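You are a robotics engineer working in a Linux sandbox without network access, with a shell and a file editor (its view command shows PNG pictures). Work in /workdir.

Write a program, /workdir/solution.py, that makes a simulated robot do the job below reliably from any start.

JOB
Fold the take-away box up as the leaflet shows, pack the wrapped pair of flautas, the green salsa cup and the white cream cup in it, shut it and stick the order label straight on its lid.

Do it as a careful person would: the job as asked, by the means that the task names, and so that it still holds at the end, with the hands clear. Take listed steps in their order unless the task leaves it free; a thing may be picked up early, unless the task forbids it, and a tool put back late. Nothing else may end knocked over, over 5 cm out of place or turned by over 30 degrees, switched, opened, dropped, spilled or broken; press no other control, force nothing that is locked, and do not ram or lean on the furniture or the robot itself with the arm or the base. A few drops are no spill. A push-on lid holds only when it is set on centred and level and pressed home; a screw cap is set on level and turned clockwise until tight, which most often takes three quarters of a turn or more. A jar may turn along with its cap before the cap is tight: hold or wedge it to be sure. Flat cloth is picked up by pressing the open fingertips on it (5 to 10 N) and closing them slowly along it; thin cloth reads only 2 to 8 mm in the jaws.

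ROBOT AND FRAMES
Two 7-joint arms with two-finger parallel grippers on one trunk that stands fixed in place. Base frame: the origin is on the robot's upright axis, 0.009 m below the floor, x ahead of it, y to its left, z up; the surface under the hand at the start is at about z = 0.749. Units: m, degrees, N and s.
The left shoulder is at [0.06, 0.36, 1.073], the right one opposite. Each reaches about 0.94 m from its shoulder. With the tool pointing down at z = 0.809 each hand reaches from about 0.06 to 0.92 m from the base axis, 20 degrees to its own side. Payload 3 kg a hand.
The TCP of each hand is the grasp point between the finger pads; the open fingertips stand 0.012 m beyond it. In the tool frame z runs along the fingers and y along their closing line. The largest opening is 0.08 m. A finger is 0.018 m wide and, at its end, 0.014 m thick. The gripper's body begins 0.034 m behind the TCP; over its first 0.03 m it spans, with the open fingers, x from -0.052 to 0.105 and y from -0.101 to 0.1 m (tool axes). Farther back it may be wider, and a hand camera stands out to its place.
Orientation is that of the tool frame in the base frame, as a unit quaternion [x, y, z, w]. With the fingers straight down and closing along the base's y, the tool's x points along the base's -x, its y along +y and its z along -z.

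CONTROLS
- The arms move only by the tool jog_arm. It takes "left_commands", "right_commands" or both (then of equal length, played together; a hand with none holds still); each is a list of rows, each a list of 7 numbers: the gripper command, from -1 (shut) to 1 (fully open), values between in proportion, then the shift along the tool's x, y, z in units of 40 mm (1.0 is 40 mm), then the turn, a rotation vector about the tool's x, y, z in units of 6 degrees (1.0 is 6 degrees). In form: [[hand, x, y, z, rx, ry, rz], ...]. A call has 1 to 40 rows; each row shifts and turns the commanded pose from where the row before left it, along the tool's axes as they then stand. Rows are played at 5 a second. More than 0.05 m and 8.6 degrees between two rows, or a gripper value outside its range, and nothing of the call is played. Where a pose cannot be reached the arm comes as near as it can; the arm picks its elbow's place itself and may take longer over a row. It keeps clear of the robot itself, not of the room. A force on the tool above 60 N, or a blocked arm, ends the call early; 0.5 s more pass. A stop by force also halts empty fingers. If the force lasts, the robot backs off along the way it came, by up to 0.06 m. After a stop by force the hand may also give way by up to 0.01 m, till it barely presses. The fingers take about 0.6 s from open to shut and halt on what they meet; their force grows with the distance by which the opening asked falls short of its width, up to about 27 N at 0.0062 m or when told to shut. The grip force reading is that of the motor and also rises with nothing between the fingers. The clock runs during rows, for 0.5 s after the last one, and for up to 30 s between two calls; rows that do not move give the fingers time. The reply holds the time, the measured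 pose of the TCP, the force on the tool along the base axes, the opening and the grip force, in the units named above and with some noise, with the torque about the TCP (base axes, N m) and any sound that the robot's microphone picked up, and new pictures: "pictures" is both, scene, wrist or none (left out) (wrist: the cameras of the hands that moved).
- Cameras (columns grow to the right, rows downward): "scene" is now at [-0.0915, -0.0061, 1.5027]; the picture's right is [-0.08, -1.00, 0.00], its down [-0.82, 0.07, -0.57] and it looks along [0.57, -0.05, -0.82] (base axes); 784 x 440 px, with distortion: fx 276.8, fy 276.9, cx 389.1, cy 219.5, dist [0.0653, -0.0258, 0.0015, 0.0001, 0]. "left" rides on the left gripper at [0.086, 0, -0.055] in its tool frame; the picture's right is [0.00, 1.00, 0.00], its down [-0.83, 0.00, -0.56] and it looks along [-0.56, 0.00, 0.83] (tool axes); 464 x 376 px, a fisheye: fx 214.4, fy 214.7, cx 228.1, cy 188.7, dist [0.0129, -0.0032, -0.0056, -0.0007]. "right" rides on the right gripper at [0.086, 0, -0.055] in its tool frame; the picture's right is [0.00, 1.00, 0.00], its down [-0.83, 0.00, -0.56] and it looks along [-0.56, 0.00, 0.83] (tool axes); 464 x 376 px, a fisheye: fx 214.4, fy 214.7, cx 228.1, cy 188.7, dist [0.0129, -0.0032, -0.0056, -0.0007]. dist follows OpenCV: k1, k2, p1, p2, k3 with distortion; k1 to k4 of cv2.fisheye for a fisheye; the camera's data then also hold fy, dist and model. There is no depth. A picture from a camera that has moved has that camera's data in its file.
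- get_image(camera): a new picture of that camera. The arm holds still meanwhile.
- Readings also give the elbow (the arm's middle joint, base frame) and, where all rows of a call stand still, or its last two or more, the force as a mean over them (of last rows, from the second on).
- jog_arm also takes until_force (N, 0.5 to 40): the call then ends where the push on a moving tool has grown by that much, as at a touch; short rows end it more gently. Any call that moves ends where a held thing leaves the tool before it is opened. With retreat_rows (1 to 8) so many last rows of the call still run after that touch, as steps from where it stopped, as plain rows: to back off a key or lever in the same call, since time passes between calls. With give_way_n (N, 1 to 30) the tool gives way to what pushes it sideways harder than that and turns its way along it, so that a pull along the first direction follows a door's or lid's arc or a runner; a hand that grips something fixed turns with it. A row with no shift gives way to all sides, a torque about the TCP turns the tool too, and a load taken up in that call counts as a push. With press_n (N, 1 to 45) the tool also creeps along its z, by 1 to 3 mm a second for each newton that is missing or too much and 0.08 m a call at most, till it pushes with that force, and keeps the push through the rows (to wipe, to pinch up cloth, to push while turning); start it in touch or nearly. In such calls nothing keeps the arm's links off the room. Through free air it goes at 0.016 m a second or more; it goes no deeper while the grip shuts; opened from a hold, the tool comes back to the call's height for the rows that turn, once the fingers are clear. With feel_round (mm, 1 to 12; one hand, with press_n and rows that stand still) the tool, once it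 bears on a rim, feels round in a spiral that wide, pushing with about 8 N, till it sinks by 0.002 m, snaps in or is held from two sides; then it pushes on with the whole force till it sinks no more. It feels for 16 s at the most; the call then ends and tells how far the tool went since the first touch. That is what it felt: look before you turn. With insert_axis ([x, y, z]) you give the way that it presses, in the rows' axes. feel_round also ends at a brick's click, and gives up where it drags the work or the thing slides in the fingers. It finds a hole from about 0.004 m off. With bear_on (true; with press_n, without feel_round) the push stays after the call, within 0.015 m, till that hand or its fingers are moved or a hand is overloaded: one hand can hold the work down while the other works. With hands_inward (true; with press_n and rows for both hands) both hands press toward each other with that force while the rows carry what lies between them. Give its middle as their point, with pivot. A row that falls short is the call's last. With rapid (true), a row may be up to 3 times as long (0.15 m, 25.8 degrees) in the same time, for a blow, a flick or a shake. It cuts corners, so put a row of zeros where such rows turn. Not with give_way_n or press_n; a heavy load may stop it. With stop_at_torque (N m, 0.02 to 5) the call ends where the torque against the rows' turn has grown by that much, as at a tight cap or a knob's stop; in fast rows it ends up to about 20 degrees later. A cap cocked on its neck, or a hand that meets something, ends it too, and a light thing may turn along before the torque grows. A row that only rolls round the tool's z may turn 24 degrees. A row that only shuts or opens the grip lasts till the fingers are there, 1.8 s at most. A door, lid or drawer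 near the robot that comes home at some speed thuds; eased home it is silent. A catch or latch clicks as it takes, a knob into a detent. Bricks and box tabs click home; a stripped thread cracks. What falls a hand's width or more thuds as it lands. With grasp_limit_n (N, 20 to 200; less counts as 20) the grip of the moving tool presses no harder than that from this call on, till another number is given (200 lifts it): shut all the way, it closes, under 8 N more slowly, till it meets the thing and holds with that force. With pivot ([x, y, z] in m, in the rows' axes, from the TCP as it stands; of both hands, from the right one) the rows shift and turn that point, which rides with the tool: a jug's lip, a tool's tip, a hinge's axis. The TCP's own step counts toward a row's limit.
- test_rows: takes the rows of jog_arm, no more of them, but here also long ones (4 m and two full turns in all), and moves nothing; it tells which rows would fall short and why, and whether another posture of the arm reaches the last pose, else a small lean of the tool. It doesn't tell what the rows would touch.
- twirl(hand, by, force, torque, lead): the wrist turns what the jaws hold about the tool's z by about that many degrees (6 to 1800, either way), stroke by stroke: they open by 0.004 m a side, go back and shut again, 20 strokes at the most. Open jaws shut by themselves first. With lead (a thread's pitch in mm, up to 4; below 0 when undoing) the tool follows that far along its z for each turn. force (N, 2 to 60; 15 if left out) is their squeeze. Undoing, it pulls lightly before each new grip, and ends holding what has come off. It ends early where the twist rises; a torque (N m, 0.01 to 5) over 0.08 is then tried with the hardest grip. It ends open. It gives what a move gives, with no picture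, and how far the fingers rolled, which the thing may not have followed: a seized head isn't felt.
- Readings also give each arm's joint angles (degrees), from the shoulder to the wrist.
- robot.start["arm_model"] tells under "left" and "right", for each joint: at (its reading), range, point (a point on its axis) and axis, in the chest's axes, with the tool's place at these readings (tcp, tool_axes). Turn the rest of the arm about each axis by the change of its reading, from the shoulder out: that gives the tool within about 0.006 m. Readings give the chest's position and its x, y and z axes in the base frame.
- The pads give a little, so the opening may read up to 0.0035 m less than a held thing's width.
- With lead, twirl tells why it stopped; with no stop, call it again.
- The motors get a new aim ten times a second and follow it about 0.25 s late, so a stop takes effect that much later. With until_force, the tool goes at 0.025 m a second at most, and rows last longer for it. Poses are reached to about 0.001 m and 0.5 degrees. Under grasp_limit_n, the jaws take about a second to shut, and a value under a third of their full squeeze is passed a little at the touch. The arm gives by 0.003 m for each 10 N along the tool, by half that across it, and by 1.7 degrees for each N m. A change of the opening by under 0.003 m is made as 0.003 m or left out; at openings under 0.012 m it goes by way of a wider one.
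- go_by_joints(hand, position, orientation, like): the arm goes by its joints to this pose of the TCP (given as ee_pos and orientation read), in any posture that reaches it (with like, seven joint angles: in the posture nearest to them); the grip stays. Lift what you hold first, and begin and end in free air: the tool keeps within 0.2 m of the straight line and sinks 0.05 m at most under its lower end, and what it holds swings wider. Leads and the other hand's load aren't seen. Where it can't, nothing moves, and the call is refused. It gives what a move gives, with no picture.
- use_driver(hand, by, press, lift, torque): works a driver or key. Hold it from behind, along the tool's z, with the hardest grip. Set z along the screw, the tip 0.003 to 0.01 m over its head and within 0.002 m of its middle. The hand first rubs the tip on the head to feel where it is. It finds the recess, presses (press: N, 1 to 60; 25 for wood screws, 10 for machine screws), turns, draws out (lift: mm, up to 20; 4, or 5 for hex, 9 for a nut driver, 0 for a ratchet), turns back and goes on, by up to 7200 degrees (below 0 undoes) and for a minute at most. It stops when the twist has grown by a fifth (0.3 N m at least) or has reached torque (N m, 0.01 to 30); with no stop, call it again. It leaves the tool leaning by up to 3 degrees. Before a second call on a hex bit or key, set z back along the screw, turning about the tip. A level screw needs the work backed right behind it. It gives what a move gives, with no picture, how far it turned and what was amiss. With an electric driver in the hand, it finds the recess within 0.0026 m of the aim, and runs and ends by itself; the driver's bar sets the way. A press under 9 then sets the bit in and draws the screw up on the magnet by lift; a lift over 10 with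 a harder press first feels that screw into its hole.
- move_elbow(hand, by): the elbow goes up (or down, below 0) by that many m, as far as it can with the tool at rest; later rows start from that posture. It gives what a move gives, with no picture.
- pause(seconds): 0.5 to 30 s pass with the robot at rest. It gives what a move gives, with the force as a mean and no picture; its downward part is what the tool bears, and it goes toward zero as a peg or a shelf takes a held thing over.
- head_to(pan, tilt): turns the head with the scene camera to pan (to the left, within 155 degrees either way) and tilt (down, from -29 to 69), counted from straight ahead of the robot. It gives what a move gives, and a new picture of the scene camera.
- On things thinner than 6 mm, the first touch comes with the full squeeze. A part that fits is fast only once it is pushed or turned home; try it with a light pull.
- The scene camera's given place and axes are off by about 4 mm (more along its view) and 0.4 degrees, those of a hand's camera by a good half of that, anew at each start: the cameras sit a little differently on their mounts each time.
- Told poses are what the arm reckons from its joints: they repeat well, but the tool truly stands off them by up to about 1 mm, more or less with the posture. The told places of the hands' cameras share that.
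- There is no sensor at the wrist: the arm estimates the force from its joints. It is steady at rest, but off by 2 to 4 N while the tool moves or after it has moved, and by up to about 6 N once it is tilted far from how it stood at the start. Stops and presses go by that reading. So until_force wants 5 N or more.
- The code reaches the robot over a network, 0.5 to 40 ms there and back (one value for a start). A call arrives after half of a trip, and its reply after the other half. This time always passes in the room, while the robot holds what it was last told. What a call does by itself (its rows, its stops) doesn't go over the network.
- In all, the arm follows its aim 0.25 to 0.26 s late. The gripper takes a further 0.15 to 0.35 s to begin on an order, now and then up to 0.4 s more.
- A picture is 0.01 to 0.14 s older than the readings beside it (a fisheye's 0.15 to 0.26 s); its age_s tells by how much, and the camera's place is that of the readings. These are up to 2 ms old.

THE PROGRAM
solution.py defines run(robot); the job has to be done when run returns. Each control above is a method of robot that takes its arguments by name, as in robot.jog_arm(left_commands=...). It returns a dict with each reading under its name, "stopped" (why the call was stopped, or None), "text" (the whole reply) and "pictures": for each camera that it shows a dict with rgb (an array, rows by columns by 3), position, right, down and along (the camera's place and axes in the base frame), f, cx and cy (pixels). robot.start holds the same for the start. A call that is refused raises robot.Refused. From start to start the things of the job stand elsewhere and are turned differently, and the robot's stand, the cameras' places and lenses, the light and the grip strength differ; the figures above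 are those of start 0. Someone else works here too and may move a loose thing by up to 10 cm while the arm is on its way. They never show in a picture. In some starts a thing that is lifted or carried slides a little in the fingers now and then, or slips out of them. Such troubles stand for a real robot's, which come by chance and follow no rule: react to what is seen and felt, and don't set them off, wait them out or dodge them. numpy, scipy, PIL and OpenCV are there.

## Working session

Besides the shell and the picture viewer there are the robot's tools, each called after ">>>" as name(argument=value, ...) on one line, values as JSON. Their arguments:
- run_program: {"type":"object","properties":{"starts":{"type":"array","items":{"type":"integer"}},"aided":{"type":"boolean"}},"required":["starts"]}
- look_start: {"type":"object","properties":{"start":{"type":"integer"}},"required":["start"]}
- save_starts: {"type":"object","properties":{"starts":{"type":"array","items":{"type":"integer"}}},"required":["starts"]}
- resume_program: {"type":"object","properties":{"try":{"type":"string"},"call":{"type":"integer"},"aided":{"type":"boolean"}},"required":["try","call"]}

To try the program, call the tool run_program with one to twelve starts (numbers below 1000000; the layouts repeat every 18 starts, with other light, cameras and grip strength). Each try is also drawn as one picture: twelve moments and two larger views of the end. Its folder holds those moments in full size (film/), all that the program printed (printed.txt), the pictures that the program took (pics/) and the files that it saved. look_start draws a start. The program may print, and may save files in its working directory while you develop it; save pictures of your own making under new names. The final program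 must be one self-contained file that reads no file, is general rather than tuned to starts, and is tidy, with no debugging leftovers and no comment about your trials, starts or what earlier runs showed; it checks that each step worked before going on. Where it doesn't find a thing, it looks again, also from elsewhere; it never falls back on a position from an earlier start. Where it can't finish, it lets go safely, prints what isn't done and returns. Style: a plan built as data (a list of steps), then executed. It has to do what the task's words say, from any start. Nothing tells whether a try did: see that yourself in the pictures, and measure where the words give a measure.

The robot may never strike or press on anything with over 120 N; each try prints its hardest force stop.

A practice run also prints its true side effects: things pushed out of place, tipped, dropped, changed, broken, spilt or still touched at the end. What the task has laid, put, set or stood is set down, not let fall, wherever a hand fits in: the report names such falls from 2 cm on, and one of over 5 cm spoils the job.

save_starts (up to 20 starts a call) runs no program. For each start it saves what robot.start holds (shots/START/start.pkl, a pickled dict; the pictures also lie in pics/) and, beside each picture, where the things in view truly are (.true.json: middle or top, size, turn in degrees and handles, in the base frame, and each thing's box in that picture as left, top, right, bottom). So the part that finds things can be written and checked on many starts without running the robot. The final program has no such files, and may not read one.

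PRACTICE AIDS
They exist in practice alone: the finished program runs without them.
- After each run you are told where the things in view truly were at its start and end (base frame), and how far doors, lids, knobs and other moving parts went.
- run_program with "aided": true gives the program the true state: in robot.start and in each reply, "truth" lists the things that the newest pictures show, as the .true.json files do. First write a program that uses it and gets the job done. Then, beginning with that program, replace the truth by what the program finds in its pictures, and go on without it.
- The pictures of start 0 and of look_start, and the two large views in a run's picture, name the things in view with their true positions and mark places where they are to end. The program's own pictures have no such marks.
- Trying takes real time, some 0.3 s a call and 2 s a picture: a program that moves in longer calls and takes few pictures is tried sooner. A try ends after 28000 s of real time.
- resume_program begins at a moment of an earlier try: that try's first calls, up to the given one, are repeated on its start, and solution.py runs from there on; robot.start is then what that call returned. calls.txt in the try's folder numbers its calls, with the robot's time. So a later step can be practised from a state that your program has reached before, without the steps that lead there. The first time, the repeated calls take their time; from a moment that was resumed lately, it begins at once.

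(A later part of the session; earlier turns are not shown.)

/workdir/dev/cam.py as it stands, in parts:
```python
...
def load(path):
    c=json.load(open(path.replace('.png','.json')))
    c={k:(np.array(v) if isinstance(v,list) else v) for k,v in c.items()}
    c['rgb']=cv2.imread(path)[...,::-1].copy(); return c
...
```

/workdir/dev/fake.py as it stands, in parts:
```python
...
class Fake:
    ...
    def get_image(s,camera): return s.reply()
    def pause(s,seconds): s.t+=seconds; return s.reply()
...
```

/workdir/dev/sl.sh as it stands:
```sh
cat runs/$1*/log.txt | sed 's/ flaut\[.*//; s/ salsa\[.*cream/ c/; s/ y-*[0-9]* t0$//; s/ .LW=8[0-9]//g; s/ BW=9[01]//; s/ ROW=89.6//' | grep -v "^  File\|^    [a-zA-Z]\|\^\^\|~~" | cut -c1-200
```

>>> run_program(starts=[164], aided=true)

```text
start 164: the program ran to its end; ended at 80 s after 62 calls; force stops 0; side effects: order box front is still touched; picture: runs/191_start164/film.png
truly, at the start (base frame, m): take-away box middle [0.484, -0.249, 0.751], turned -120.0 degrees; wrapped pair of flautas middle [0.453, 0.158, 0.77], turned 64.0 degrees; take-away box inside top [0.487, -0.251, 0.753], turned -120.0 degrees; green salsa cup middle [0.526, 0.074, 0.769], turned 64.0 degrees; white cream cup middle [0.563, 0.151, 0.769], turned 64.0 degrees; order label middle [0.526, -0.589, 0.825], turned -68.0 degrees; take-away box right outer wall middle [0.418, -0.361, 0.751], turned to 0.0 degrees (shut 90.0, open 0.0); take-away box right wall top middle [0.4, -0.391, 0.751], turned to 0.0 degrees (shut 90.0, open 0.0); take-away box right front ear middle [0.343, -0.308, 0.751], turned to -0.0 degrees (shut 90.0, open 0.0); take-away box right back ear middle [0.501, -0.401, 0.751],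 turned to 0.0 degrees (shut 90.0, open 0.0); take-away box right inner wall middle [0.383, -0.42, 0.751], turned to 0.0 degrees (shut 90.0, open 0.0); take-away box front wall middle [0.404, -0.202, 0.751], turned to 0.0 degrees (shut 90.0, open 0.0); take-away box back wall middle [0.564, -0.296, 0.751], turned to -0.0 degrees (shut 90.0, open 0.0); pink prep board middle [0.506, 0.132, 0.754], turned 64.0 degrees; take-away box right lid wing middle [0.588, -0.438, 0.751], turned to 0.0 degrees (shut 90.0, open 0.0); take-away box lid middle [0.643, -0.342, 0.751], turned to 0.0 degrees (shut 90.0, open 0.0)
truly, at the end (base frame, m): take-away box middle [0.451, -0.206, 0.752], turned -91.0 degrees; wrapped pair of flautas middle [0.453, 0.158, 0.77], turned 64.0 degrees; take-away box inside top [0.455, -0.206, 0.754], turned -91.0 degrees; green salsa cup middle [0.526, 0.074, 0.769], turned 64.0 degrees; white cream cup middle [0.563, 0.151, 0.769], turned 64.0 degrees; order label middle [0.526, -0.589, 0.825], turned -68.0 degrees; take-away box left front ear middle [0.391, -0.083, 0.783], turned to 0.8 degrees (shut 90.0, open 0.0); take-away box front wall middle [0.389, -0.205, 0.784], turned to 88.9 degrees (shut 90.0, open 0.0); take-away box left outer wall middle [0.452, -0.076, 0.752], turned to 0.1 degrees (shut 90.0, open 0.0); take-away box left wall top middle [0.453, -0.041, 0.752], turned to -0.0 degrees (shut 90.0, open 0.0); take-away box left back ear middle [0.529, -0.084, 0.778], turned to 0.1 degrees (shut 90.0, open 0.0); take-away box left inner wall middle [0.453, -0.007, 0.752], turned to 0.0 degrees (shut 90.0, open 0.0); take-away box back wall middle [0.528, -0.207, 0.779], turned to 61.4 degrees (shut 90.0, open 0.0); take-away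 box right front ear middle [0.388, -0.327, 0.783], turned to 0.0 degrees (shut 90.0, open 0.0); take-away box right inner wall middle [0.448, -0.405, 0.753], turned to 0.0 degrees (shut 90.0, open 0.0); take-away box right wall top middle [0.449, -0.371, 0.753], turned to 0.0 degrees (shut 90.0, open 0.0)
truly, parts that move: take-away box right outer wall turns from 90 (shut) to 0 (open) degrees: 0 at the start, 0 to 1.6 on the way, 0.5 at the end; take-away box right wall top turns from 90 (shut) to 0 (open) degrees: 0 at the start, 0 to 0 on the way, 0 at the end; take-away box right front ear turns from 90 (shut) to 0 (open) degrees: -0 at the start, -0 to -0 on the way, 0 at the end; take-away box right back ear turns from 90 (shut) to 0 (open) degrees: 0 at the start, 0 to 0 on the way, 0 at the end; take-away box right inner wall turns from 90 (shut) to 0 (open) degrees: 0 at the start, 0 to 0 on the way, 0 at the end; take-away box front wall turns from 90 (shut) to 0 (open) degrees: 0 at the start, -11.4 to 88.9 on the way, 88.9 at the end; take-away box back wall turns from 90 (shut) to 0 (open) degrees: -0 at the start, -0 to 130.6 on the way, 61.4 at the end; take-away box right lid wing turns from 90 (shut) to 0 (open) degrees: 0 at the start, 0 to 0.1 on the way, 0.1 at the end
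```

```bash
cd /workdir && sh dev/sl.sh 191 | tail -32; tail -14 runs/191_start164/joints.txt | sed 's/np.float64(\([^)]*\))/\1/g' | python -c "
import sys,re
for l in sys.stdin:
    n=[float(x) for x in re.findall(r'-?\d+\.?\d*(?:e-?\d+)?',l)]
    print(int(n[0]),[round(x) for x in n[1:4]],[round(x) for x in n[8:]])
"; cat runs/191_start164/calls.txt | sed -n '26,62p' | tr '\n' ';'; python -c "
import pickle;d=pickle.load(open('/workdir/shots/0/start.pkl','rb'));print([j['range'] for j in d['arm_model']['left']['joints']] if 'joints' in d['arm_model']['left'] else d['arm_model']['left'])"
```

```text
 t24 L[-85 170 0] w0.0 F[0 -0 6] R[86 -171 1] w0.0  
   gauge [ 483.  -249.9  750.2  -30.4] err [-1.  -0.9  0.2 -0.4] [ 1.  -1.  -2.6  0.1 -0.3  0. ] [-0.5  0.1  0.7 -0.1  0.2 -0. ]
 t26 L[-76 152 0] w0.0 R[76 -152 1] w0.0  
 t31 L[358 -73 751] w0.0 R[491 -386 751] w0.0  
 t33 L[-81 157 130] w0.0 R[81 -157 130] w0.0  
   look 5 left right box[1 -0 1]
   box [424 -230 -3] moved 1 err [-1.  -0.5  0.5] 
== 2 take the front wall @29
 t38 R[95 -38 13] w79.9 L[-130 75 31] w79.9  
 t39 R[95 -38 -4] d[-0 1 7] w79.9 F[-8 -1 21]  
 t40 L[-123 75 1] w79.9 F[-6 1 0]  
 t43 L[-76 75 125] w79.9  
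 t44 L[-34 75 133] w79.9  
 t46 L[-34 75 133] w4.1  
 t47 L[-34 75 133] w3.0  
 t48 L[-31 76 128] w3.0  
 t50 R[155 -238 163] w79.9  
== 3 bend the back and front walls up @38
 t53 R[150 -260 130] w0.0  :: box[33 1 55] y0 t48 FW=5
 t56 L[-96 75 163] w3.0  :: box[-76 -0 66] y-1 t67 BW=60 FW=30
 t58 R[150 -62 12] w0.0  :: box[-76 1 66] y-1 t67 BW=60 FW=30 L=7
 t59 R[150 -62 -1] d[-1 0 4] w0.0 F[-4 -1 10]  :: box[-76 1 66] y-1 t67 BW=60 FW=30 L=7
 t61 L[4 75 152] d[1 -2 5] w3.0 F[-1 -4 7]  :: box[-33 0 60] y-1 t108 FW=9
 t64 R[150 -260 130] w0.0  :: box[-32 1 61] y0 t108 BW=108 FW=8
 t67 L[45 75 121] d[6 -1 10] w3.0 F[9 -5 15]  :: box[-10 1 48] y-1 t131 BW=130 FW=-11
 t70 R[472 -593 950] w79.5  :: box[-10 1 48] y-1 t131 BW=131 FW=-11
 t73 L[-149 75 141] w3.0  :: box[-89 3 55] y0 t58 BW=61 FW=-4
 t77 L[-62 75 45] w3.0  :: box[1 0 3] y-1 t1 BW=60 FW=88
 t79 L[-62 75 45] w3.0 R[-20 -205 170] w79.5  :: box[1 1 2] y-1 t1 BW=61
   look 6 right box[1 1 2] y-1 t1 BW=61
   box [451 -207 -1] moved 2 err [ 0.3 -1.2  0.4] BW 61/61
END box[-0 1 2] y-0 t1 BW=61
1 [397, -153, 879] [87, 26, -25, 118, -44, 38, 10]
-1 [558, -477, 918] [1, 29, -14, 100, 0, 90, -10]
-1 [559, -492, 885] [-6, 19, -20, 123, 44, 63, 39]
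1 [331, -150, 908] [69, 22, -8, 110, 5, 60, -36]
-1 [570, -294, 768] [7, 30, -7, 127, 66, 43, 36]
-1 [570, -294, 758] [6, 31, -6, 127, 67, 42, 35]
1 [431, -156, 902] [54, 42, -5, 78, 14, 86, -51]
-1 [558, -491, 886] [-6, 19, -20, 123, 44, 63, 39]
1 [476, -158, 877] [49, 54, -4, 60, 15, 94, -52]
-1 [472, -593, 950] [-7, -4, -23, 140, -2, 43, -28]
1 [284, -146, 887] [98, 19, -24, 126, -44, 45, 20]
1 [367, -152, 791] [65, 35, -5, 109, -4, 43, -30]
1 [389, -131, 790] [62, 35, -6, 110, -3, 43, -30]
-1 [429, -412, 921] [2, -12, -20, 155, 27, 48, -37]
26 32.9 s jog_arm;27 34.0 s pause;28 34.0 s get_image;29 34.0 s get_image;30 37.8 s jog_arm;31 39.0 s jog_arm;32 40.5 s jog_arm;33 43.3 s jog_arm;34 44.0 s jog_arm;35 46.1 s jog_arm;36 47.3 s jog_arm;37 48.5 s jog_arm;38 50.5 s jog_arm;39 53.4 s jog_arm;40 53.5 s get_image;41 55.6 s jog_arm;42 55.6 s get_image;43 57.8 s jog_arm;44 57.8 s get_image;45 59.0 s jog_arm;46 59.0 s get_image;47 61.3 s jog_arm;48 61.4 s get_image;49 63.5 s jog_arm;50 63.5 s get_image;51 66.9 s jog_arm;52 66.9 s get_image;53 70.2 s jog_arm;54 70.2 s get_image;55 73.0 s jog_arm;56 73.0 s get_image;57 76.7 s jog_arm;58 76.8 s get_image;59 78.9 s jog_arm;60 78.9 s get_image;61 80.0 s pause;62 80.0 s get_image;{'at': [1.16, -19.49, 8.1, 139.02, 3.02, 60.28, 7.2], 'range': [[-164.0, 164.0], [-99.0, 99.0], [-164.0, 164.0], [6.0, 174.0], [-164.0, 164.0], [-33.0, 179.0], [-209.0, 119.0]], 'point': [[0.06, 0.36, 0.0], [0.06, 0.36, 0.0], [-0.0454, 0.3621, 0.2979], [0.0313, 0.3489, 0.3251], [0.4022, 0.2972, 0.2066], [0.4022, 0.2972, 0.2066], [0.4896, 0.2861, 0.0997]], 'axis': [[0.0, 0.0, -1.0], [0.0202, 0.9998, 0.0], [0.3336, -0.0067, -0.9427], [0.1528, 0.9871, 0.047], [-0.8619, 0.1098, 0.4951], [0.1271, 0.9919, 0.0013], [-0.0009, -0.0012, 1.0]], 'slides': [False, False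, False, False, False, False, False], 'tcp': [0.4897, 0.2863, -0.0003], 'tool_axes': [[-1.0, 0.0018, -0.0009], [0.0018, 1.0, 0.0012], [0.0009, 0.0012, -1.0]]}
```

```bash
cd /workdir && cat > solution.py <<'EOF'
def run(robot):
    print(robot.start['text'])
    for c in ('left','right','scene'):
        r = robot.get_image(camera=c)
    for t in r.get('truth', []):
        if t['name'] in ('take-away box','take-away box back wall','take-away box front wall','take-away box lid'): print(t['name'], t['centre'], t.get('tilt'), t.get('now'))
    print(robot.pause(seconds=1)['text'])
EOF
cat src/h_plan.py
```

```text
# ---------------------------------------------------------------- the plan

Step = namedtuple('Step', 'what action arguments tries')


def step(what, action, *arguments, tries=1):
    return Step(what, action, arguments, tries)


PLAN = [
    step('survey the table', Job.survey, tries=2),
    step('slide the flat box to the table edge', Job.slide_to_edge, tries=4),
    step('take the front wall', Job.take_front_wall),
    step('bend the back and front walls up', Job.bend_back_wall),
    step('hold the front wall', Job.hold_front_wall),
    step('fold the right ears', Job.fold_ears, RIGHT, tries=2),
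    step('raise the right side', Job.raise_side, RIGHT, tries=3),
    step('lock the right side', Job.lock_first_side),
    step('change hands', Job.change_hands),
    step('turn the left arm', Job.turn_left_arm, tries=4),
    step('fold the left ears', Job.fold_ears, LEFT, tries=2),
    step('raise the left side', Job.raise_side, LEFT, tries=3),
    step('lock the left side', Job.lock_second_side),
    step('let go', Job.unclamp, LEFT),
    step('hold the left wall', Job.clamp, LEFT, tries=3),
    step('make room', Job.carry, LEFT, SHUT_BOX, WING_WORK),
    step('fold the right wing', Job.fold_wing, RIGHT, tries=3),
    step('let go', Job.unclamp, LEFT),
    step('hold the right wall', Job.clamp, RIGHT, tries=3),
    step('make room', Job.carry, RIGHT, OVER_BOARD, WALL_GRIP),
    step('fold the left wing', Job.fold_wing, LEFT, tries=3),
    step('make room', Job.carry, RIGHT, PACKING, WALL_GRIP),
    step('fold the tuck flap', Job.fold_tuck),
    step('let go', Job.unclamp, RIGHT),
    step('pack the flautas', Job.pack_flautas, tries=4),
    step('push the flautas to the back', Job.push_flautas, tries=3),
    step('pack the salsa cup', Job.pack_cup, SALSA, RIGHT, tries=4),
    step('push the salsa cup aside', Job.push_salsa, tries=3),
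    step('pack the cream cup', Job.pack_cup, CREAM, LEFT, tries=4),
    step('hold the right wall', Job.clamp, RIGHT, tries=3),
    step('make room', Job.carry, RIGHT, SHUT_BOX, LABEL_WORK),
    step('raise the lid', Job.raise_lid, tries=2),
    step('lower the lid', Job.lower_lid),
    step('hold the box down', Job.hold_down, tries=3),
    step('shut the lid', Job.shut_lid, tries=3),
    step('check the lid', Job.check_lid),
    step('take the label', Job.take_label, tries=2),
    step('lay the label', Job.lay_label),
    step('press the label', Job.press_label, tries=3),
    step('check the lid', Job.check_lid),
]


def perform(job, planned):
    """Tries a step as often as the plan allows. Tells whether it worked."""
    for attempt in range(planned.tries):
        try:
            if attempt:
                job.back_off()
            planned.action(job, *planned.arguments)
            return True
        except (Trouble, job.robot.Refused, ValueError, cv2.error) as trouble:
            print(f'Trying to {planned.what}: {trouble}')
    return False


def run(robot):
    job = Job(robot)
    for index, planned in enumerate(PLAN):
        if not perform(job, planned):
            print('Not done:', ', '.join(later.what for later in PLAN[index:]))
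            perform(job, step('let go', Job.give_up, tries=2))
            return
    print('The box is folded, packed, shut and labelled.')
```

>>> resume_program(try="190_start164", call=48, aided=true)

```text
start 164: the program ran to its end; ended at 77 s after 4 calls; force stops 0; side effects: order box front is still touched; picture: runs/192_start164/film.png
truly, at the start (base frame, m): take-away box middle [0.484, -0.249, 0.751], turned -120.0 degrees; wrapped pair of flautas middle [0.453, 0.158, 0.77], turned 64.0 degrees; take-away box inside top [0.487, -0.251, 0.753], turned -120.0 degrees; green salsa cup middle [0.526, 0.074, 0.769], turned 64.0 degrees; white cream cup middle [0.563, 0.151, 0.769], turned 64.0 degrees; order label middle [0.526, -0.589, 0.825], turned -68.0 degrees; take-away box right outer wall middle [0.418, -0.361, 0.751], turned to 0.0 degrees (shut 90.0, open 0.0); take-away box right wall top middle [0.4, -0.391, 0.751], turned to 0.0 degrees (shut 90.0, open 0.0); take-away box right front ear middle [0.343, -0.308, 0.751], turned to -0.0 degrees (shut 90.0, open 0.0); take-away box right back ear middle [0.501, -0.401, 0.751], turned to 0.0 degrees (shut 90.0, open 0.0); take-away box right inner wall middle [0.383, -0.42, 0.751], turned to 0.0 degrees (shut 90.0, open 0.0); take-away box front wall middle [0.404, -0.202, 0.751], turned to 0.0 degrees (shut 90.0, open 0.0); take-away box back wall middle [0.564, -0.296, 0.751], turned to -0.0 degrees (shut 90.0, open 0.0); pink prep board middle [0.506, 0.132, 0.754], turned 64.0 degrees; take-away box right lid wing middle [0.588, -0.438, 0.751], turned to 0.0 degrees (shut 90.0, open 0.0); take-away box lid middle [0.643, -0.342, 0.751], turned to 0.0 degrees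 (shut 90.0, open 0.0)
truly, at the end (base frame, m): take-away box middle [0.337, -0.223, 0.805], turned -93.0 degrees; wrapped pair of flautas middle [0.453, 0.158, 0.77], turned 64.0 degrees; green salsa cup middle [0.526, 0.074, 0.769], turned 64.0 degrees; white cream cup middle [0.563, 0.151, 0.769], turned 64.0 degrees; order label middle [0.526, -0.589, 0.825], turned -68.0 degrees; take-away box left front ear middle [0.295, -0.098, 0.884], turned to 0.1 degrees (shut 90.0, open 0.0); take-away box front wall middle [0.288, -0.221, 0.884], turned to -3.6 degrees (shut 90.0, open 0.0); take-away box left outer wall middle [0.344, -0.093, 0.806], turned to 0.1 degrees (shut 90.0, open 0.0); take-away box left wall top middle [0.346, -0.058, 0.806], turned to -0.0 degrees (shut 90.0, open 0.0); take-away box left inner wall middle [0.348, -0.024, 0.807], turned to 0.0 degrees (shut 90.0, open 0.0); label feeder middle [0.55, -0.579, 0.787], turned -68.0 degrees; take-away box left back ear middle [0.405, -0.103, 0.755], turned to 0.0 degrees (shut 90.0, open 0.0); take-away box right front ear middle [0.282, -0.343, 0.882], turned to 0.0 degrees (shut 90.0, open 0.0); take-away box back wall middle [0.401, -0.226, 0.754], turned to 61.7 degrees (shut 90.0, open 0.0); take-away box right outer wall middle [0.331, -0.353, 0.805], turned to -0.0 degrees (shut 90.0, open 0.0); take-away box left lid wing middle [0.498, -0.12, 0.76], turned to 0.5 degrees (shut 90.0, open 0.0)
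truly, parts that move: take-away box right outer wall turns from 90 (shut) to 0 (open) degrees: 0 at the start, -0.1 to 1.5 on the way, -0 at the end; take-away box right wall top turns from 90 (shut) to 0 (open) degrees: 0 at the start, 0 to 0 on the way, 0 at the end; take-away box right front ear turns from 90 (shut) to 0 (open) degrees: -0 at the start, -0 to -0 on the way, 0 at the end; take-away box right back ear turns from 90 (shut) to 0 (open) degrees: 0 at the start, 0 to 0 on the way, 0 at the end; take-away box right inner wall turns from 90 (shut) to 0 (open) degrees: 0 at the start, 0 to 0 on the way, 0 at the end; take-away box front wall turns from 90 (shut) to 0 (open) degrees: 0 at the start, -11.7 to 29.2 on the way, -3.6 at the end; take-away box back wall turns from 90 (shut) to 0 (open) degrees: -0 at the start, -0 to 130.9 on the way, 61.7 at the end; take-away box right lid wing turns from 90 (shut) to 0 (open) degrees: 0 at the start, 0 to 0.1 on the way, 0.1 at the end
t: 75.7
left_ee_pos: [0.2814, -0.1489, 0.8979]
left_orientation: [0.672, 0.672, 0.265, 0.16]
left_force: [-0.1, -0.9, -0.9]
left_moment: [0.16, 0.18, 0.16]
left_gripper_width: 0.003
left_grasp_force: 35.9
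left_joint angles: [96.4, 19.1, -22.7, 125.2, -43.1, 45.0, 18.0]
left_elbow: [0.0719, 0.1821, 1.3472]
left hand out of reach, approached as far as the arm can: row 11 (row 11: the arm would meet the other arm; short by 0.005 m and 1.0 degrees)
right_ee_pos: [0.4717, -0.5941, 0.9627]
right_orientation: [0.0, 1.0, 0.0, 0.0]
right_force: [1.3, -1.3, -1.0]
right_moment: [0.09, 0.27, 0.03]
right_gripper_width: 0.0795
right_grasp_force: 0.1
right_joint angles: [-23.2, -3.6, -6.4, 140.4, -0.6, 43.1, -29.2]
right_elbow: [0.1129, -0.393, 1.3941]
left joints allow a turn about the tool's z of: [230.0, -90.0]
chest position: [-0.0, -0.0001, 1.073]
chest axes: [[1.0, 0.0, 0.0001], [0.0, 1.0, 0.0001], [-0.0001, -0.0001, 1.0]]
head pan, tilt: [-9.6, 50.1]
take-away box [0.337, -0.223, 0.805] 59 None
take-away box front wall [0.288, -0.221, 0.884] None -3.6
take-away box back wall [0.401, -0.226, 0.754] None 61.7
t: 77.3
left_ee_pos: [0.2815, -0.1486, 0.8978]
left_orientation: [0.673, 0.672, 0.265, 0.161]
left_force: [-0.3, -0.8, -0.7]
left_mean force: [-0.38, -0.77, -0.8]
left_moment: [0.05, 0.22, 0.07]
left_gripper_width: 0.003
left_grasp_force: 36.1
left_joint angles: [96.4, 19.0, -22.7, 125.2, -43.1, 45.0, 18.0]
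left_elbow: [0.0722, 0.1831, 1.347]
right_ee_pos: [0.4719, -0.594, 0.9627]
right_orientation: [0.0, 1.0, 0.0, 0.0]
right_force: [1.2, -1.3, -1.0]
right_mean force: [1.31, -1.29, -1.01]
right_moment: [0.09, 0.27, 0.03]
right_gripper_width: 0.0795
right_grasp_force: 0.0
right_joint angles: [-23.2, -3.6, -6.4, 140.4, -0.6, 43.1, -29.2]
right_elbow: [0.1129, -0.393, 1.3941]
chest position: [0.0001, 0.0, 1.073]
chest axes: [[1.0, 0.0, 0.0], [0.0, 1.0, 0.0], [0.0, 0.0, 1.0]]
head pan, tilt: [-9.6, 50.1]
```

>>> resume_program(try="190_start164", call=49, aided=true)

```text
start 164: the program ran to its end; ended at 78 s after 4 calls; force stops 0; side effects: order box front is still touched; picture: runs/193_start164/film.png
truly, at the start (base frame, m): take-away box middle [0.484, -0.249, 0.751], turned -120.0 degrees; wrapped pair of flautas middle [0.453, 0.158, 0.77], turned 64.0 degrees; take-away box inside top [0.487, -0.251, 0.753], turned -120.0 degrees; green salsa cup middle [0.526, 0.074, 0.769], turned 64.0 degrees; white cream cup middle [0.563, 0.151, 0.769], turned 64.0 degrees; order label middle [0.526, -0.589, 0.825], turned -68.0 degrees; take-away box right outer wall middle [0.418, -0.361, 0.751], turned to 0.0 degrees (shut 90.0, open 0.0); take-away box right wall top middle [0.4, -0.391, 0.751], turned to 0.0 degrees (shut 90.0, open 0.0); take-away box right front ear middle [0.343, -0.308, 0.751], turned to -0.0 degrees (shut 90.0, open 0.0); take-away box right back ear middle [0.501, -0.401, 0.751], turned to 0.0 degrees (shut 90.0, open 0.0); take-away box right inner wall middle [0.383, -0.42, 0.751], turned to 0.0 degrees (shut 90.0, open 0.0); take-away box front wall middle [0.404, -0.202, 0.751], turned to 0.0 degrees (shut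 90.0, open 0.0); take-away box back wall middle [0.564, -0.296, 0.751], turned to -0.0 degrees (shut 90.0, open 0.0); pink prep board middle [0.506, 0.132, 0.754], turned 64.0 degrees; take-away box right lid wing middle [0.588, -0.438, 0.751], turned to 0.0 degrees (shut 90.0, open 0.0); take-away box lid middle [0.643, -0.342, 0.751], turned to 0.0 degrees (shut 90.0, open 0.0)
truly, at the end (base frame, m): take-away box middle [0.336, -0.223, 0.805], turned -93.0 degrees; wrapped pair of flautas middle [0.453, 0.158, 0.77], turned 64.0 degrees; green salsa cup middle [0.526, 0.074, 0.769], turned 64.0 degrees; white cream cup middle [0.563, 0.151, 0.769], turned 64.0 degrees; order label middle [0.526, -0.589, 0.825], turned -68.0 degrees; take-away box left front ear middle [0.293, -0.098, 0.883], turned to 0.1 degrees (shut 90.0, open 0.0); take-away box front wall middle [0.286, -0.22, 0.883], turned to -3.3 degrees (shut 90.0, open 0.0); take-away box left outer wall middle [0.342, -0.093, 0.805], turned to 0.1 degrees (shut 90.0, open 0.0); take-away box left wall top middle [0.344, -0.058, 0.805], turned to -0.0 degrees (shut 90.0, open 0.0); take-away box left inner wall middle [0.346, -0.024, 0.806], turned to 0.0 degrees (shut 90.0, open 0.0); label feeder middle [0.55, -0.579, 0.787], turned -68.0 degrees; take-away box left back ear middle [0.404, -0.103, 0.755], turned to 0.0 degrees (shut 90.0, open 0.0); take-away box right front ear middle [0.28, -0.343, 0.881], turned to 0.0 degrees (shut 90.0, open 0.0); take-away box back wall middle [0.4, -0.226, 0.754], turned to 61.7 degrees (shut 90.0, open 0.0); take-away box right outer wall middle [0.33, -0.352, 0.804], turned to 0.5 degrees (shut 90.0, open 0.0); take-away box left lid wing middle [0.497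, -0.12, 0.76], turned to 0.5 degrees (shut 90.0, open 0.0)
truly, parts that move: take-away box right outer wall turns from 90 (shut) to 0 (open) degrees: 0 at the start, -0.1 to 0.5 on the way, 0.5 at the end; take-away box right wall top turns from 90 (shut) to 0 (open) degrees: 0 at the start, 0 to 0 on the way, 0 at the end; take-away box right front ear turns from 90 (shut) to 0 (open) degrees: -0 at the start, -0 to -0 on the way, 0 at the end; take-away box right back ear turns from 90 (shut) to 0 (open) degrees: 0 at the start, 0 to 0 on the way, 0 at the end; take-away box right inner wall turns from 90 (shut) to 0 (open) degrees: 0 at the start, 0 to 0 on the way, 0 at the end; take-away box front wall turns from 90 (shut) to 0 (open) degrees: 0 at the start, -3.6 to 0 on the way, -3.3 at the end; take-away box back wall turns from 90 (shut) to 0 (open) degrees: -0 at the start, -0 to 61.7 on the way, 61.7 at the end; take-away box right lid wing turns from 90 (shut) to 0 (open) degrees: 0 at the start, 0 to 0 on the way, 0 at the end
t: 76.4
left_ee_pos: [0.2794, -0.1483, 0.8967]
left_orientation: [0.672, 0.672, 0.265, 0.162]
left_force: [0.2, -1.4, -0.3]
left_moment: [0.01, 0.26, 0.11]
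left_gripper_width: 0.003
left_grasp_force: 36.0
left_joint angles: [96.5, 19.0, -22.7, 125.4, -43.2, 45.0, 18.5]
left_elbow: [0.0719, 0.1821, 1.3472]
left hand out of reach, approached as far as the arm can: row 1 (row 1: the arm would meet the other arm; short by 0.011 m and 1.0 degrees)
right_ee_pos: [0.4719, -0.594, 0.9627]
right_orientation: [0.0, 1.0, 0.0, 0.0]
right_force: [1.3, -1.3, -1.0]
right_moment: [0.09, 0.27, 0.03]
right_gripper_width: 0.0795
right_grasp_force: 0.1
right_joint angles: [-23.2, -3.6, -6.4, 140.4, -0.6, 43.1, -29.2]
right_elbow: [0.1129, -0.393, 1.3941]
left joints allow a turn about the tool's z of: [220.0, -40.0]
chest position: [0.0001, 0.0, 1.073]
chest axes: [[1.0, 0.0, 0.0], [0.0, 1.0, 0.0], [0.0, 0.0, 1.0]]
head pan, tilt: [-9.6, 50.1]
take-away box [0.336, -0.223, 0.805] 59 None
take-away box front wall [0.286, -0.22, 0.883] None -3.3
take-away box back wall [0.399, -0.225, 0.754] None 61.7
t: 78.1
left_ee_pos: [0.2795, -0.1484, 0.8967]
left_orientation: [0.672, 0.672, 0.265, 0.162]
left_force: [0.2, -1.1, -0.1]
left_mean force: [0.14, -1.14, -0.03]
left_moment: [0.02, 0.26, 0.09]
left_gripper_width: 0.003
left_grasp_force: 36.2
left_joint angles: [96.5, 19.0, -22.6, 125.4, -43.2, 45.0, 18.4]
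left_elbow: [0.0719, 0.1821, 1.3472]
right_ee_pos: [0.4719, -0.594, 0.9627]
right_orientation: [0.0, 1.0, 0.0, 0.0]
right_force: [1.3, -1.3, -1.0]
right_mean force: [1.31, -1.29, -1.0]
right_moment: [0.09, 0.27, 0.03]
right_gripper_width: 0.0795
right_grasp_force: 0.0
right_joint angles: [-23.2, -3.6, -6.4, 140.4, -0.6, 43.1, -29.2]
right_elbow: [0.1129, -0.393, 1.3941]
chest position: [0.0001, 0.0, 1.073]
chest axes: [[1.0, 0.0, 0.0], [0.0, 1.0, 0.0], [0.0, 0.0, 1.0]]
head pan, tilt: [-9.6, 50.1]
```

```bash
cd /workdir; ls runs/190_start164/film
```

```text
00_0s.png
01_8s.png
02_17s.png
03_31s.png
04_38s.png
05_43s.png
06_49s.png
07_55s.png
08_61s.png
09_73s.png
10_79s.png
11_83s.png
```

```bash
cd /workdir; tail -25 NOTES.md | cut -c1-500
```

```text
(no output)
```

>>> resume_program(try="190_start164", call=51, aided=true)

```text
start 164: the program ran to its end; ended at 81 s after 4 calls; force stops 1, the hardest at 86 N; side effects: order box front is still touched; picture: runs/194_start164/film.png
truly, at the start (base frame, m): take-away box middle [0.484, -0.249, 0.751], turned -120.0 degrees; wrapped pair of flautas middle [0.453, 0.158, 0.77], turned 64.0 degrees; take-away box inside top [0.487, -0.251, 0.753], turned -120.0 degrees; green salsa cup middle [0.526, 0.074, 0.769], turned 64.0 degrees; white cream cup middle [0.563, 0.151, 0.769], turned 64.0 degrees; order label middle [0.526, -0.589, 0.825], turned -68.0 degrees; take-away box right outer wall middle [0.418, -0.361, 0.751], turned to 0.0 degrees (shut 90.0, open 0.0); take-away box right wall top middle [0.4, -0.391, 0.751], turned to 0.0 degrees (shut 90.0, open 0.0); take-away box right front ear middle [0.343, -0.308, 0.751], turned to -0.0 degrees (shut 90.0, open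 0.0); take-away box right back ear middle [0.501, -0.401, 0.751], turned to 0.0 degrees (shut 90.0, open 0.0); take-away box right inner wall middle [0.383, -0.42, 0.751], turned to 0.0 degrees (shut 90.0, open 0.0); take-away box front wall middle [0.404, -0.202, 0.751], turned to 0.0 degrees (shut 90.0, open 0.0); take-away box back wall middle [0.564, -0.296, 0.751], turned to -0.0 degrees (shut 90.0, open 0.0); pink prep board middle [0.506, 0.132, 0.754], turned 64.0 degrees; take-away box right lid wing middle [0.588, -0.438, 0.751], turned to 0.0 degrees (shut 90.0, open 0.0); take-away box lid middle [0.643, -0.342, 0.751], turned to 0.0 degrees (shut 90.0, open 0.0)
truly, at the end (base frame, m): take-away box middle [0.337, -0.225, 0.806], turned -93.0 degrees; wrapped pair of flautas middle [0.453, 0.158, 0.77], turned 64.0 degrees; take-away box inside top [0.34, -0.225, 0.804], turned -93.0 degrees; green salsa cup middle [0.526, 0.074, 0.769], turned 64.0 degrees; white cream cup middle [0.563, 0.151, 0.769], turned 64.0 degrees; order label middle [0.526, -0.589, 0.825], turned -68.0 degrees; take-away box left front ear middle [0.302, -0.1, 0.888], turned to 0.1 degrees (shut 90.0, open 0.0); take-away box front wall middle [0.295, -0.222, 0.889], turned to 1.1 degrees (shut 90.0, open 0.0); take-away box left outer wall middle [0.344, -0.095, 0.806], turned to 0.1 degrees (shut 90.0, open 0.0); take-away box left wall top middle [0.346, -0.06, 0.806], turned to -0.0 degrees (shut 90.0, open 0.0); take-away box left inner wall middle [0.348, -0.026, 0.807], turned to 0.0 degrees (shut 90.0, open 0.0); label feeder middle [0.55, -0.579, 0.787], turned -68.0 degrees; take-away box left back ear middle [0.402, -0.106, 0.752], turned to 0.0 degrees (shut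 90.0, open 0.0); take-away box right front ear middle [0.289, -0.345, 0.888], turned to 0.0 degrees (shut 90.0, open 0.0); take-away box back wall middle [0.397, -0.228, 0.752], turned to 62.6 degrees (shut 90.0, open 0.0); take-away box right outer wall middle [0.33, -0.355, 0.807], turned to 0.4 degrees (shut 90.0, open 0.0)
truly, parts that move: take-away box right outer wall turns from 90 (shut) to 0 (open) degrees: 0 at the start, -0.1 to 0.4 on the way, 0.4 at the end; take-away box right wall top turns from 90 (shut) to 0 (open) degrees: 0 at the start, 0 to 0 on the way, 0 at the end; take-away box right front ear turns from 90 (shut) to 0 (open) degrees: -0 at the start, -0 to -0 on the way, 0 at the end; take-away box right back ear turns from 90 (shut) to 0 (open) degrees: 0 at the start, 0 to 0 on the way, 0 at the end; take-away box right inner wall turns from 90 (shut) to 0 (open) degrees: 0 at the start, 0 to 0 on the way, 0 at the end; take-away box front wall turns from 90 (shut) to 0 (open) degrees: 0 at the start, -3.6 to 1.1 on the way, 1.1 at the end; take-away box back wall turns from 90 (shut) to 0 (open) degrees: -0 at the start, -0 to 62.6 on the way, 62.6 at the end; take-away box right lid wing turns from 90 (shut) to 0 (open) degrees: 0 at the start, 0 to 0 on the way, 0 at the end
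t: 79.3
left_ee_pos: [0.2912, -0.1507, 0.9036]
left_orientation: [0.692, 0.681, 0.213, 0.109]
left_force: [-3.4, -1.3, 3.6]
left_moment: [0.09, -0.11, 0.12]
left_gripper_width: 0.003
left_grasp_force: 36.0
left_joint angles: [89.7, 17.9, -18.8, 124.1, -32.8, 43.5, 5.9]
left_elbow: [0.0869, 0.1891, 1.3502]
right_ee_pos: [0.4622, -0.5491, 0.9554]
right_orientation: [0.001, 0.999, 0.054, 0.001]
right_force: [1.4, -0.5, -2.3]
right_moment: [0.12, 0.2, 0.05]
right_gripper_width: 0.0795
right_grasp_force: 0.0
right_joint angles: [-21.0, -6.2, -5.8, 144.1, 7.1, 45.0, -31.7]
right_elbow: [0.1019, -0.3849, 1.3961]
left joints allow a turn about the tool's z of: [220.0, -150.0]
right joints allow a turn about the tool's z of: [150.0, -180.0]
chest position: [-0.0, 0.0, 1.073]
chest axes: [[1.0, 0.0, 0.0001], [0.0, 1.0, 0.0], [-0.0001, 0.0, 1.0]]
head pan, tilt: [-9.6, 50.1]
stops so far: 1, the hardest at 86 N
stopped in row 5 (left hand): the force on the tool changed by as much as was asked; the commanded pose now lies on the row's line, as far along as the tool got
take-away box [0.337, -0.225, 0.806] 63 None
take-away box front wall [0.295, -0.222, 0.889] None 1.1
take-away box back wall [0.397, -0.228, 0.752] None 62.6
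t: 81.0
left_ee_pos: [0.2912, -0.1507, 0.9036]
left_orientation: [0.692, 0.681, 0.213, 0.109]
left_force: [-3.6, -1.5, 3.9]
left_mean force: [-3.6, -1.42, 3.73]
left_moment: [0.11, -0.07, 0.12]
left_gripper_width: 0.003
left_grasp_force: 36.4
left_joint angles: [89.7, 17.9, -18.9, 124.1, -32.8, 43.5, 5.9]
left_elbow: [0.0869, 0.1891, 1.3502]
right_ee_pos: [0.4622, -0.5491, 0.9553]
right_orientation: [0.001, 0.999, 0.054, 0.001]
right_force: [1.5, -0.5, -2.2]
right_mean force: [1.49, -0.5, -2.31]
right_moment: [0.12, 0.21, 0.05]
right_gripper_width: 0.0795
right_grasp_force: 0.0
right_joint angles: [-21.0, -6.2, -5.8, 144.1, 7.1, 45.0, -31.7]
right_elbow: [0.1019, -0.3849, 1.3961]
chest position: [-0.0, 0.0, 1.073]
chest axes: [[1.0, 0.0, 0.0001], [0.0, 1.0, 0.0], [-0.0001, 0.0, 1.0]]
head pan, tilt: [-9.6, 50.1]
stops so far: 1, the hardest at 86 N
```

```bash
cd /workdir; for f in runs/1[2-9]*/log.txt; do awk -v f=$f '/^==/{s=$0} /out of reach/{print substr(f,6,14), "|", substr(s,4,28), "|", $0}' $f; done | sed 's/hand out of reach, approached as far as the arm can//; s/::.*//' | cut -c1-260 | tail -40
```

```text
120_start21/lo | 1 curve @12 |  t24 L[0 0 110] d[-1 4 1] w70.0 left : row 12 (row 12: joint 4 at its end (1 is at the shoulder); short by 0.004 m and 2.0 degrees) 
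124_start24/lo | 27 probe @261 |  t457 L[-24 -34 46] d[0 -0 -7] w64.1 left : row 1 (row 1: the arm would meet the other arm; short by 0.005 m and 5.0 degrees) 
129_start38/lo | 3 bend the back and front wa |  t72 L[-62 75 45] d[-101 -0 85] w2.9 left : row 2 (row 2: the arm would meet the other arm; short by 0.008 m and 0.0 degrees) 
129_start39/lo | 25 pack the flautas @218 |  t367 L[0 0 110] d[-1 4 1] w69.9 left : row 12 (row 12: joint 4 at its end (1 is at the shoulder); short by 0.004 m and 2.0 degrees) 
129_start39/lo | 25 pack the flautas @218 |  t388 L[0 0 100] d[1 1 -19] w48.8 g9 left : row 4 (row 4: joint 4 at its end (1 is at the shoulder); short by 0.02 m and 0.0 degrees) 
129_start49/lo | 7 square the right side @82 |  t156 R[-9 -93 46] d[-0 -2 4] w46.6 F[1 -5 2] right : row 20 (row 20: the arm would meet the other arm; short by 0.002 m and 4.0 degrees) 
134_start74/lo | 3 bend the back and front wa |  t74 L[-149 75 141] d[6 0 2] w2.9 left : row 11 (row 11: the arm would meet the other arm; short by 0.006 m and 1.0 degrees) 
134_start74/lo | 3 bend the back and front wa |  t74 L[-62 75 45] d[-81 0 98] w2.9 left : row 1 (row 1: the arm would meet the other arm; short by 0.016 m and 1.0 degrees) 
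145_start85/lo | 7 lock the right side @3 |  t163 R[-9 -93 46] d[0 -2 4] w46.2 right : row 20 (row 20: the arm would meet the other arm; short by 0.003 m and 5.0 degrees) 
145_start85/lo | 7 lock the right side @3 |  t164 R[-9 -94 25] d[0 6 27] w44.0 g4 right : row 1 (row 1: the arm would meet the other arm; short by 0.006 m and 5.0 degrees) 
145_start85/lo | 7 lock the right side @3 |  t165 R[-9 -96 28] d[1 11 25] w29.5 g10 F[1 -12 -1] right : row 1 (row 1: the arm would meet the other arm; short by 0.003 m and 2.0 degrees) 
145_start85/lo | 7 lock the right side @3 |  t166 R[-9 -96 28] d[2 9 25] w12.7 g38 F[1 -22 -1] right : row 1 (row 1: the arm would meet the other arm; short by 0.007 m and 6.0 degrees) 
145_start85/lo | 7 lock the right side @3 |  t167 R[-9 -95 28] d[2 9 26] w12.7 g38 F[1 -21 -1] right : row 1 (row 1: the arm would meet the other arm; short by 0.009 m and 8.0 degrees) 
145_start85/lo | 7 lock the right side @3 |  t168 R[-9 -95 28] d[2 9 26] w12.7 g37 F[1 -21 -1] right : row 1 (row 1: the arm would meet the other arm; short by 0.009 m and 6.0 degrees) 
145_start85/lo | 7 lock the right side @3 |  t170 R[-9 -94 25] d[3 1 24] w13.3 g27 F[2 -21 4] right : row 2 (row 2: the arm would meet the other arm; short by 0.006 m and 3.0 degrees) 
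145_start85/lo | 7 lock the right side @3 |  t172 R[-9 -96 28] d[1 10 22] w25.1 g8 F[3 -15 6] right : row 1 (row 1: the arm would meet the other arm; short by 0.003 m and 2.0 degrees) 
145_start85/lo | 7 lock the right side @3 |  t173 R[-9 -96 28] d[2 9 21] w13.3 g53 F[3 -20 1] right : row 1 (row 1: the arm would meet the other arm; short by 0.008 m and 7.0 degrees) 
145_start85/lo | 7 lock the right side @3 |  t174 R[-9 -95 28] d[2 9 21] w13.0 g53 F[3 -20 0] right : row 1 (row 1: the arm would meet the other arm; short by 0.008 m and 7.0 degrees) 
145_start85/lo | 7 lock the right side @3 |  t174 R[-9 -95 28] d[2 9 21] w13.0 g53 F[3 -21 0] right : row 1 (row 1: the arm would meet the other arm; short by 0.011 m and 7.0 degrees) 
145_start85/lo | 7 lock the right side @3 |  t176 R[-9 -94 25] d[2 1 22] w15.8 g14 F[2 -19 -0] right : row 1 (row 1: the arm would meet the other arm; short by 0.006 m and 3.0 degrees) 
145_start85/lo | 7 lock the right side @3 |  t177 R[-9 -96 28] d[1 10 20] w25.4 g8 F[1 -13 -1] right : row 1 (row 1: the arm would meet the other arm; short by 0.003 m and 2.0 degrees) 
145_start85/lo | 7 lock the right side @3 |  t178 R[-9 -96 28] d[2 9 20] w13.9 g32 F[2 -19 -0] right : row 1 (row 1: the arm would meet the other arm; short by 0.008 m and 7.0 degrees) 
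145_start85/lo | 7 lock the right side @3 |  t179 R[-9 -95 28] d[2 9 20] w13.9 g32 F[2 -19 -0] right : row 1 (row 1: the arm would meet the other arm; short by 0.007 m and 7.0 degrees) 
145_start85/lo | 7 lock the right side @3 |  t180 R[-9 -95 28] d[2 9 20] w13.9 g32 F[2 -19 -0] right : row 1 (row 1: the arm would meet the other arm; short by 0.011 m and 7.0 degrees) 
145_start85/lo | 7 lock the right side @3 |  t181 R[-9 -94 25] d[1 2 21] w17.7 g12 F[2 -18 -1] right : row 1 (row 1: the arm would meet the other arm; short by 0.006 m and 3.0 degrees) 
146_start85/lo | 7 lock the right @0 |    ELBOW ['t: 160.1', 'right : row 1']
146_start85/lo | 7 lock the right @0 |    ELBOW ['t: 167.7', 'right : row 1']
146_start85/lo | 7 lock the right @0 |    ELBOW ['t: 170.0', 'right : row 1']
146_start85/lo | 7 lock the right @0 |    ELBOW ['t: 172.7', 'right : row 1']
161_start89/lo | 3 bend the back and front wa |  t66 L[-96 75 163] d[32 -181 31] w3.2 F[8 -19 36] left : row 14 (row 14: the arm is stretched; short by 0.014 m and 2.0 degrees) 
```

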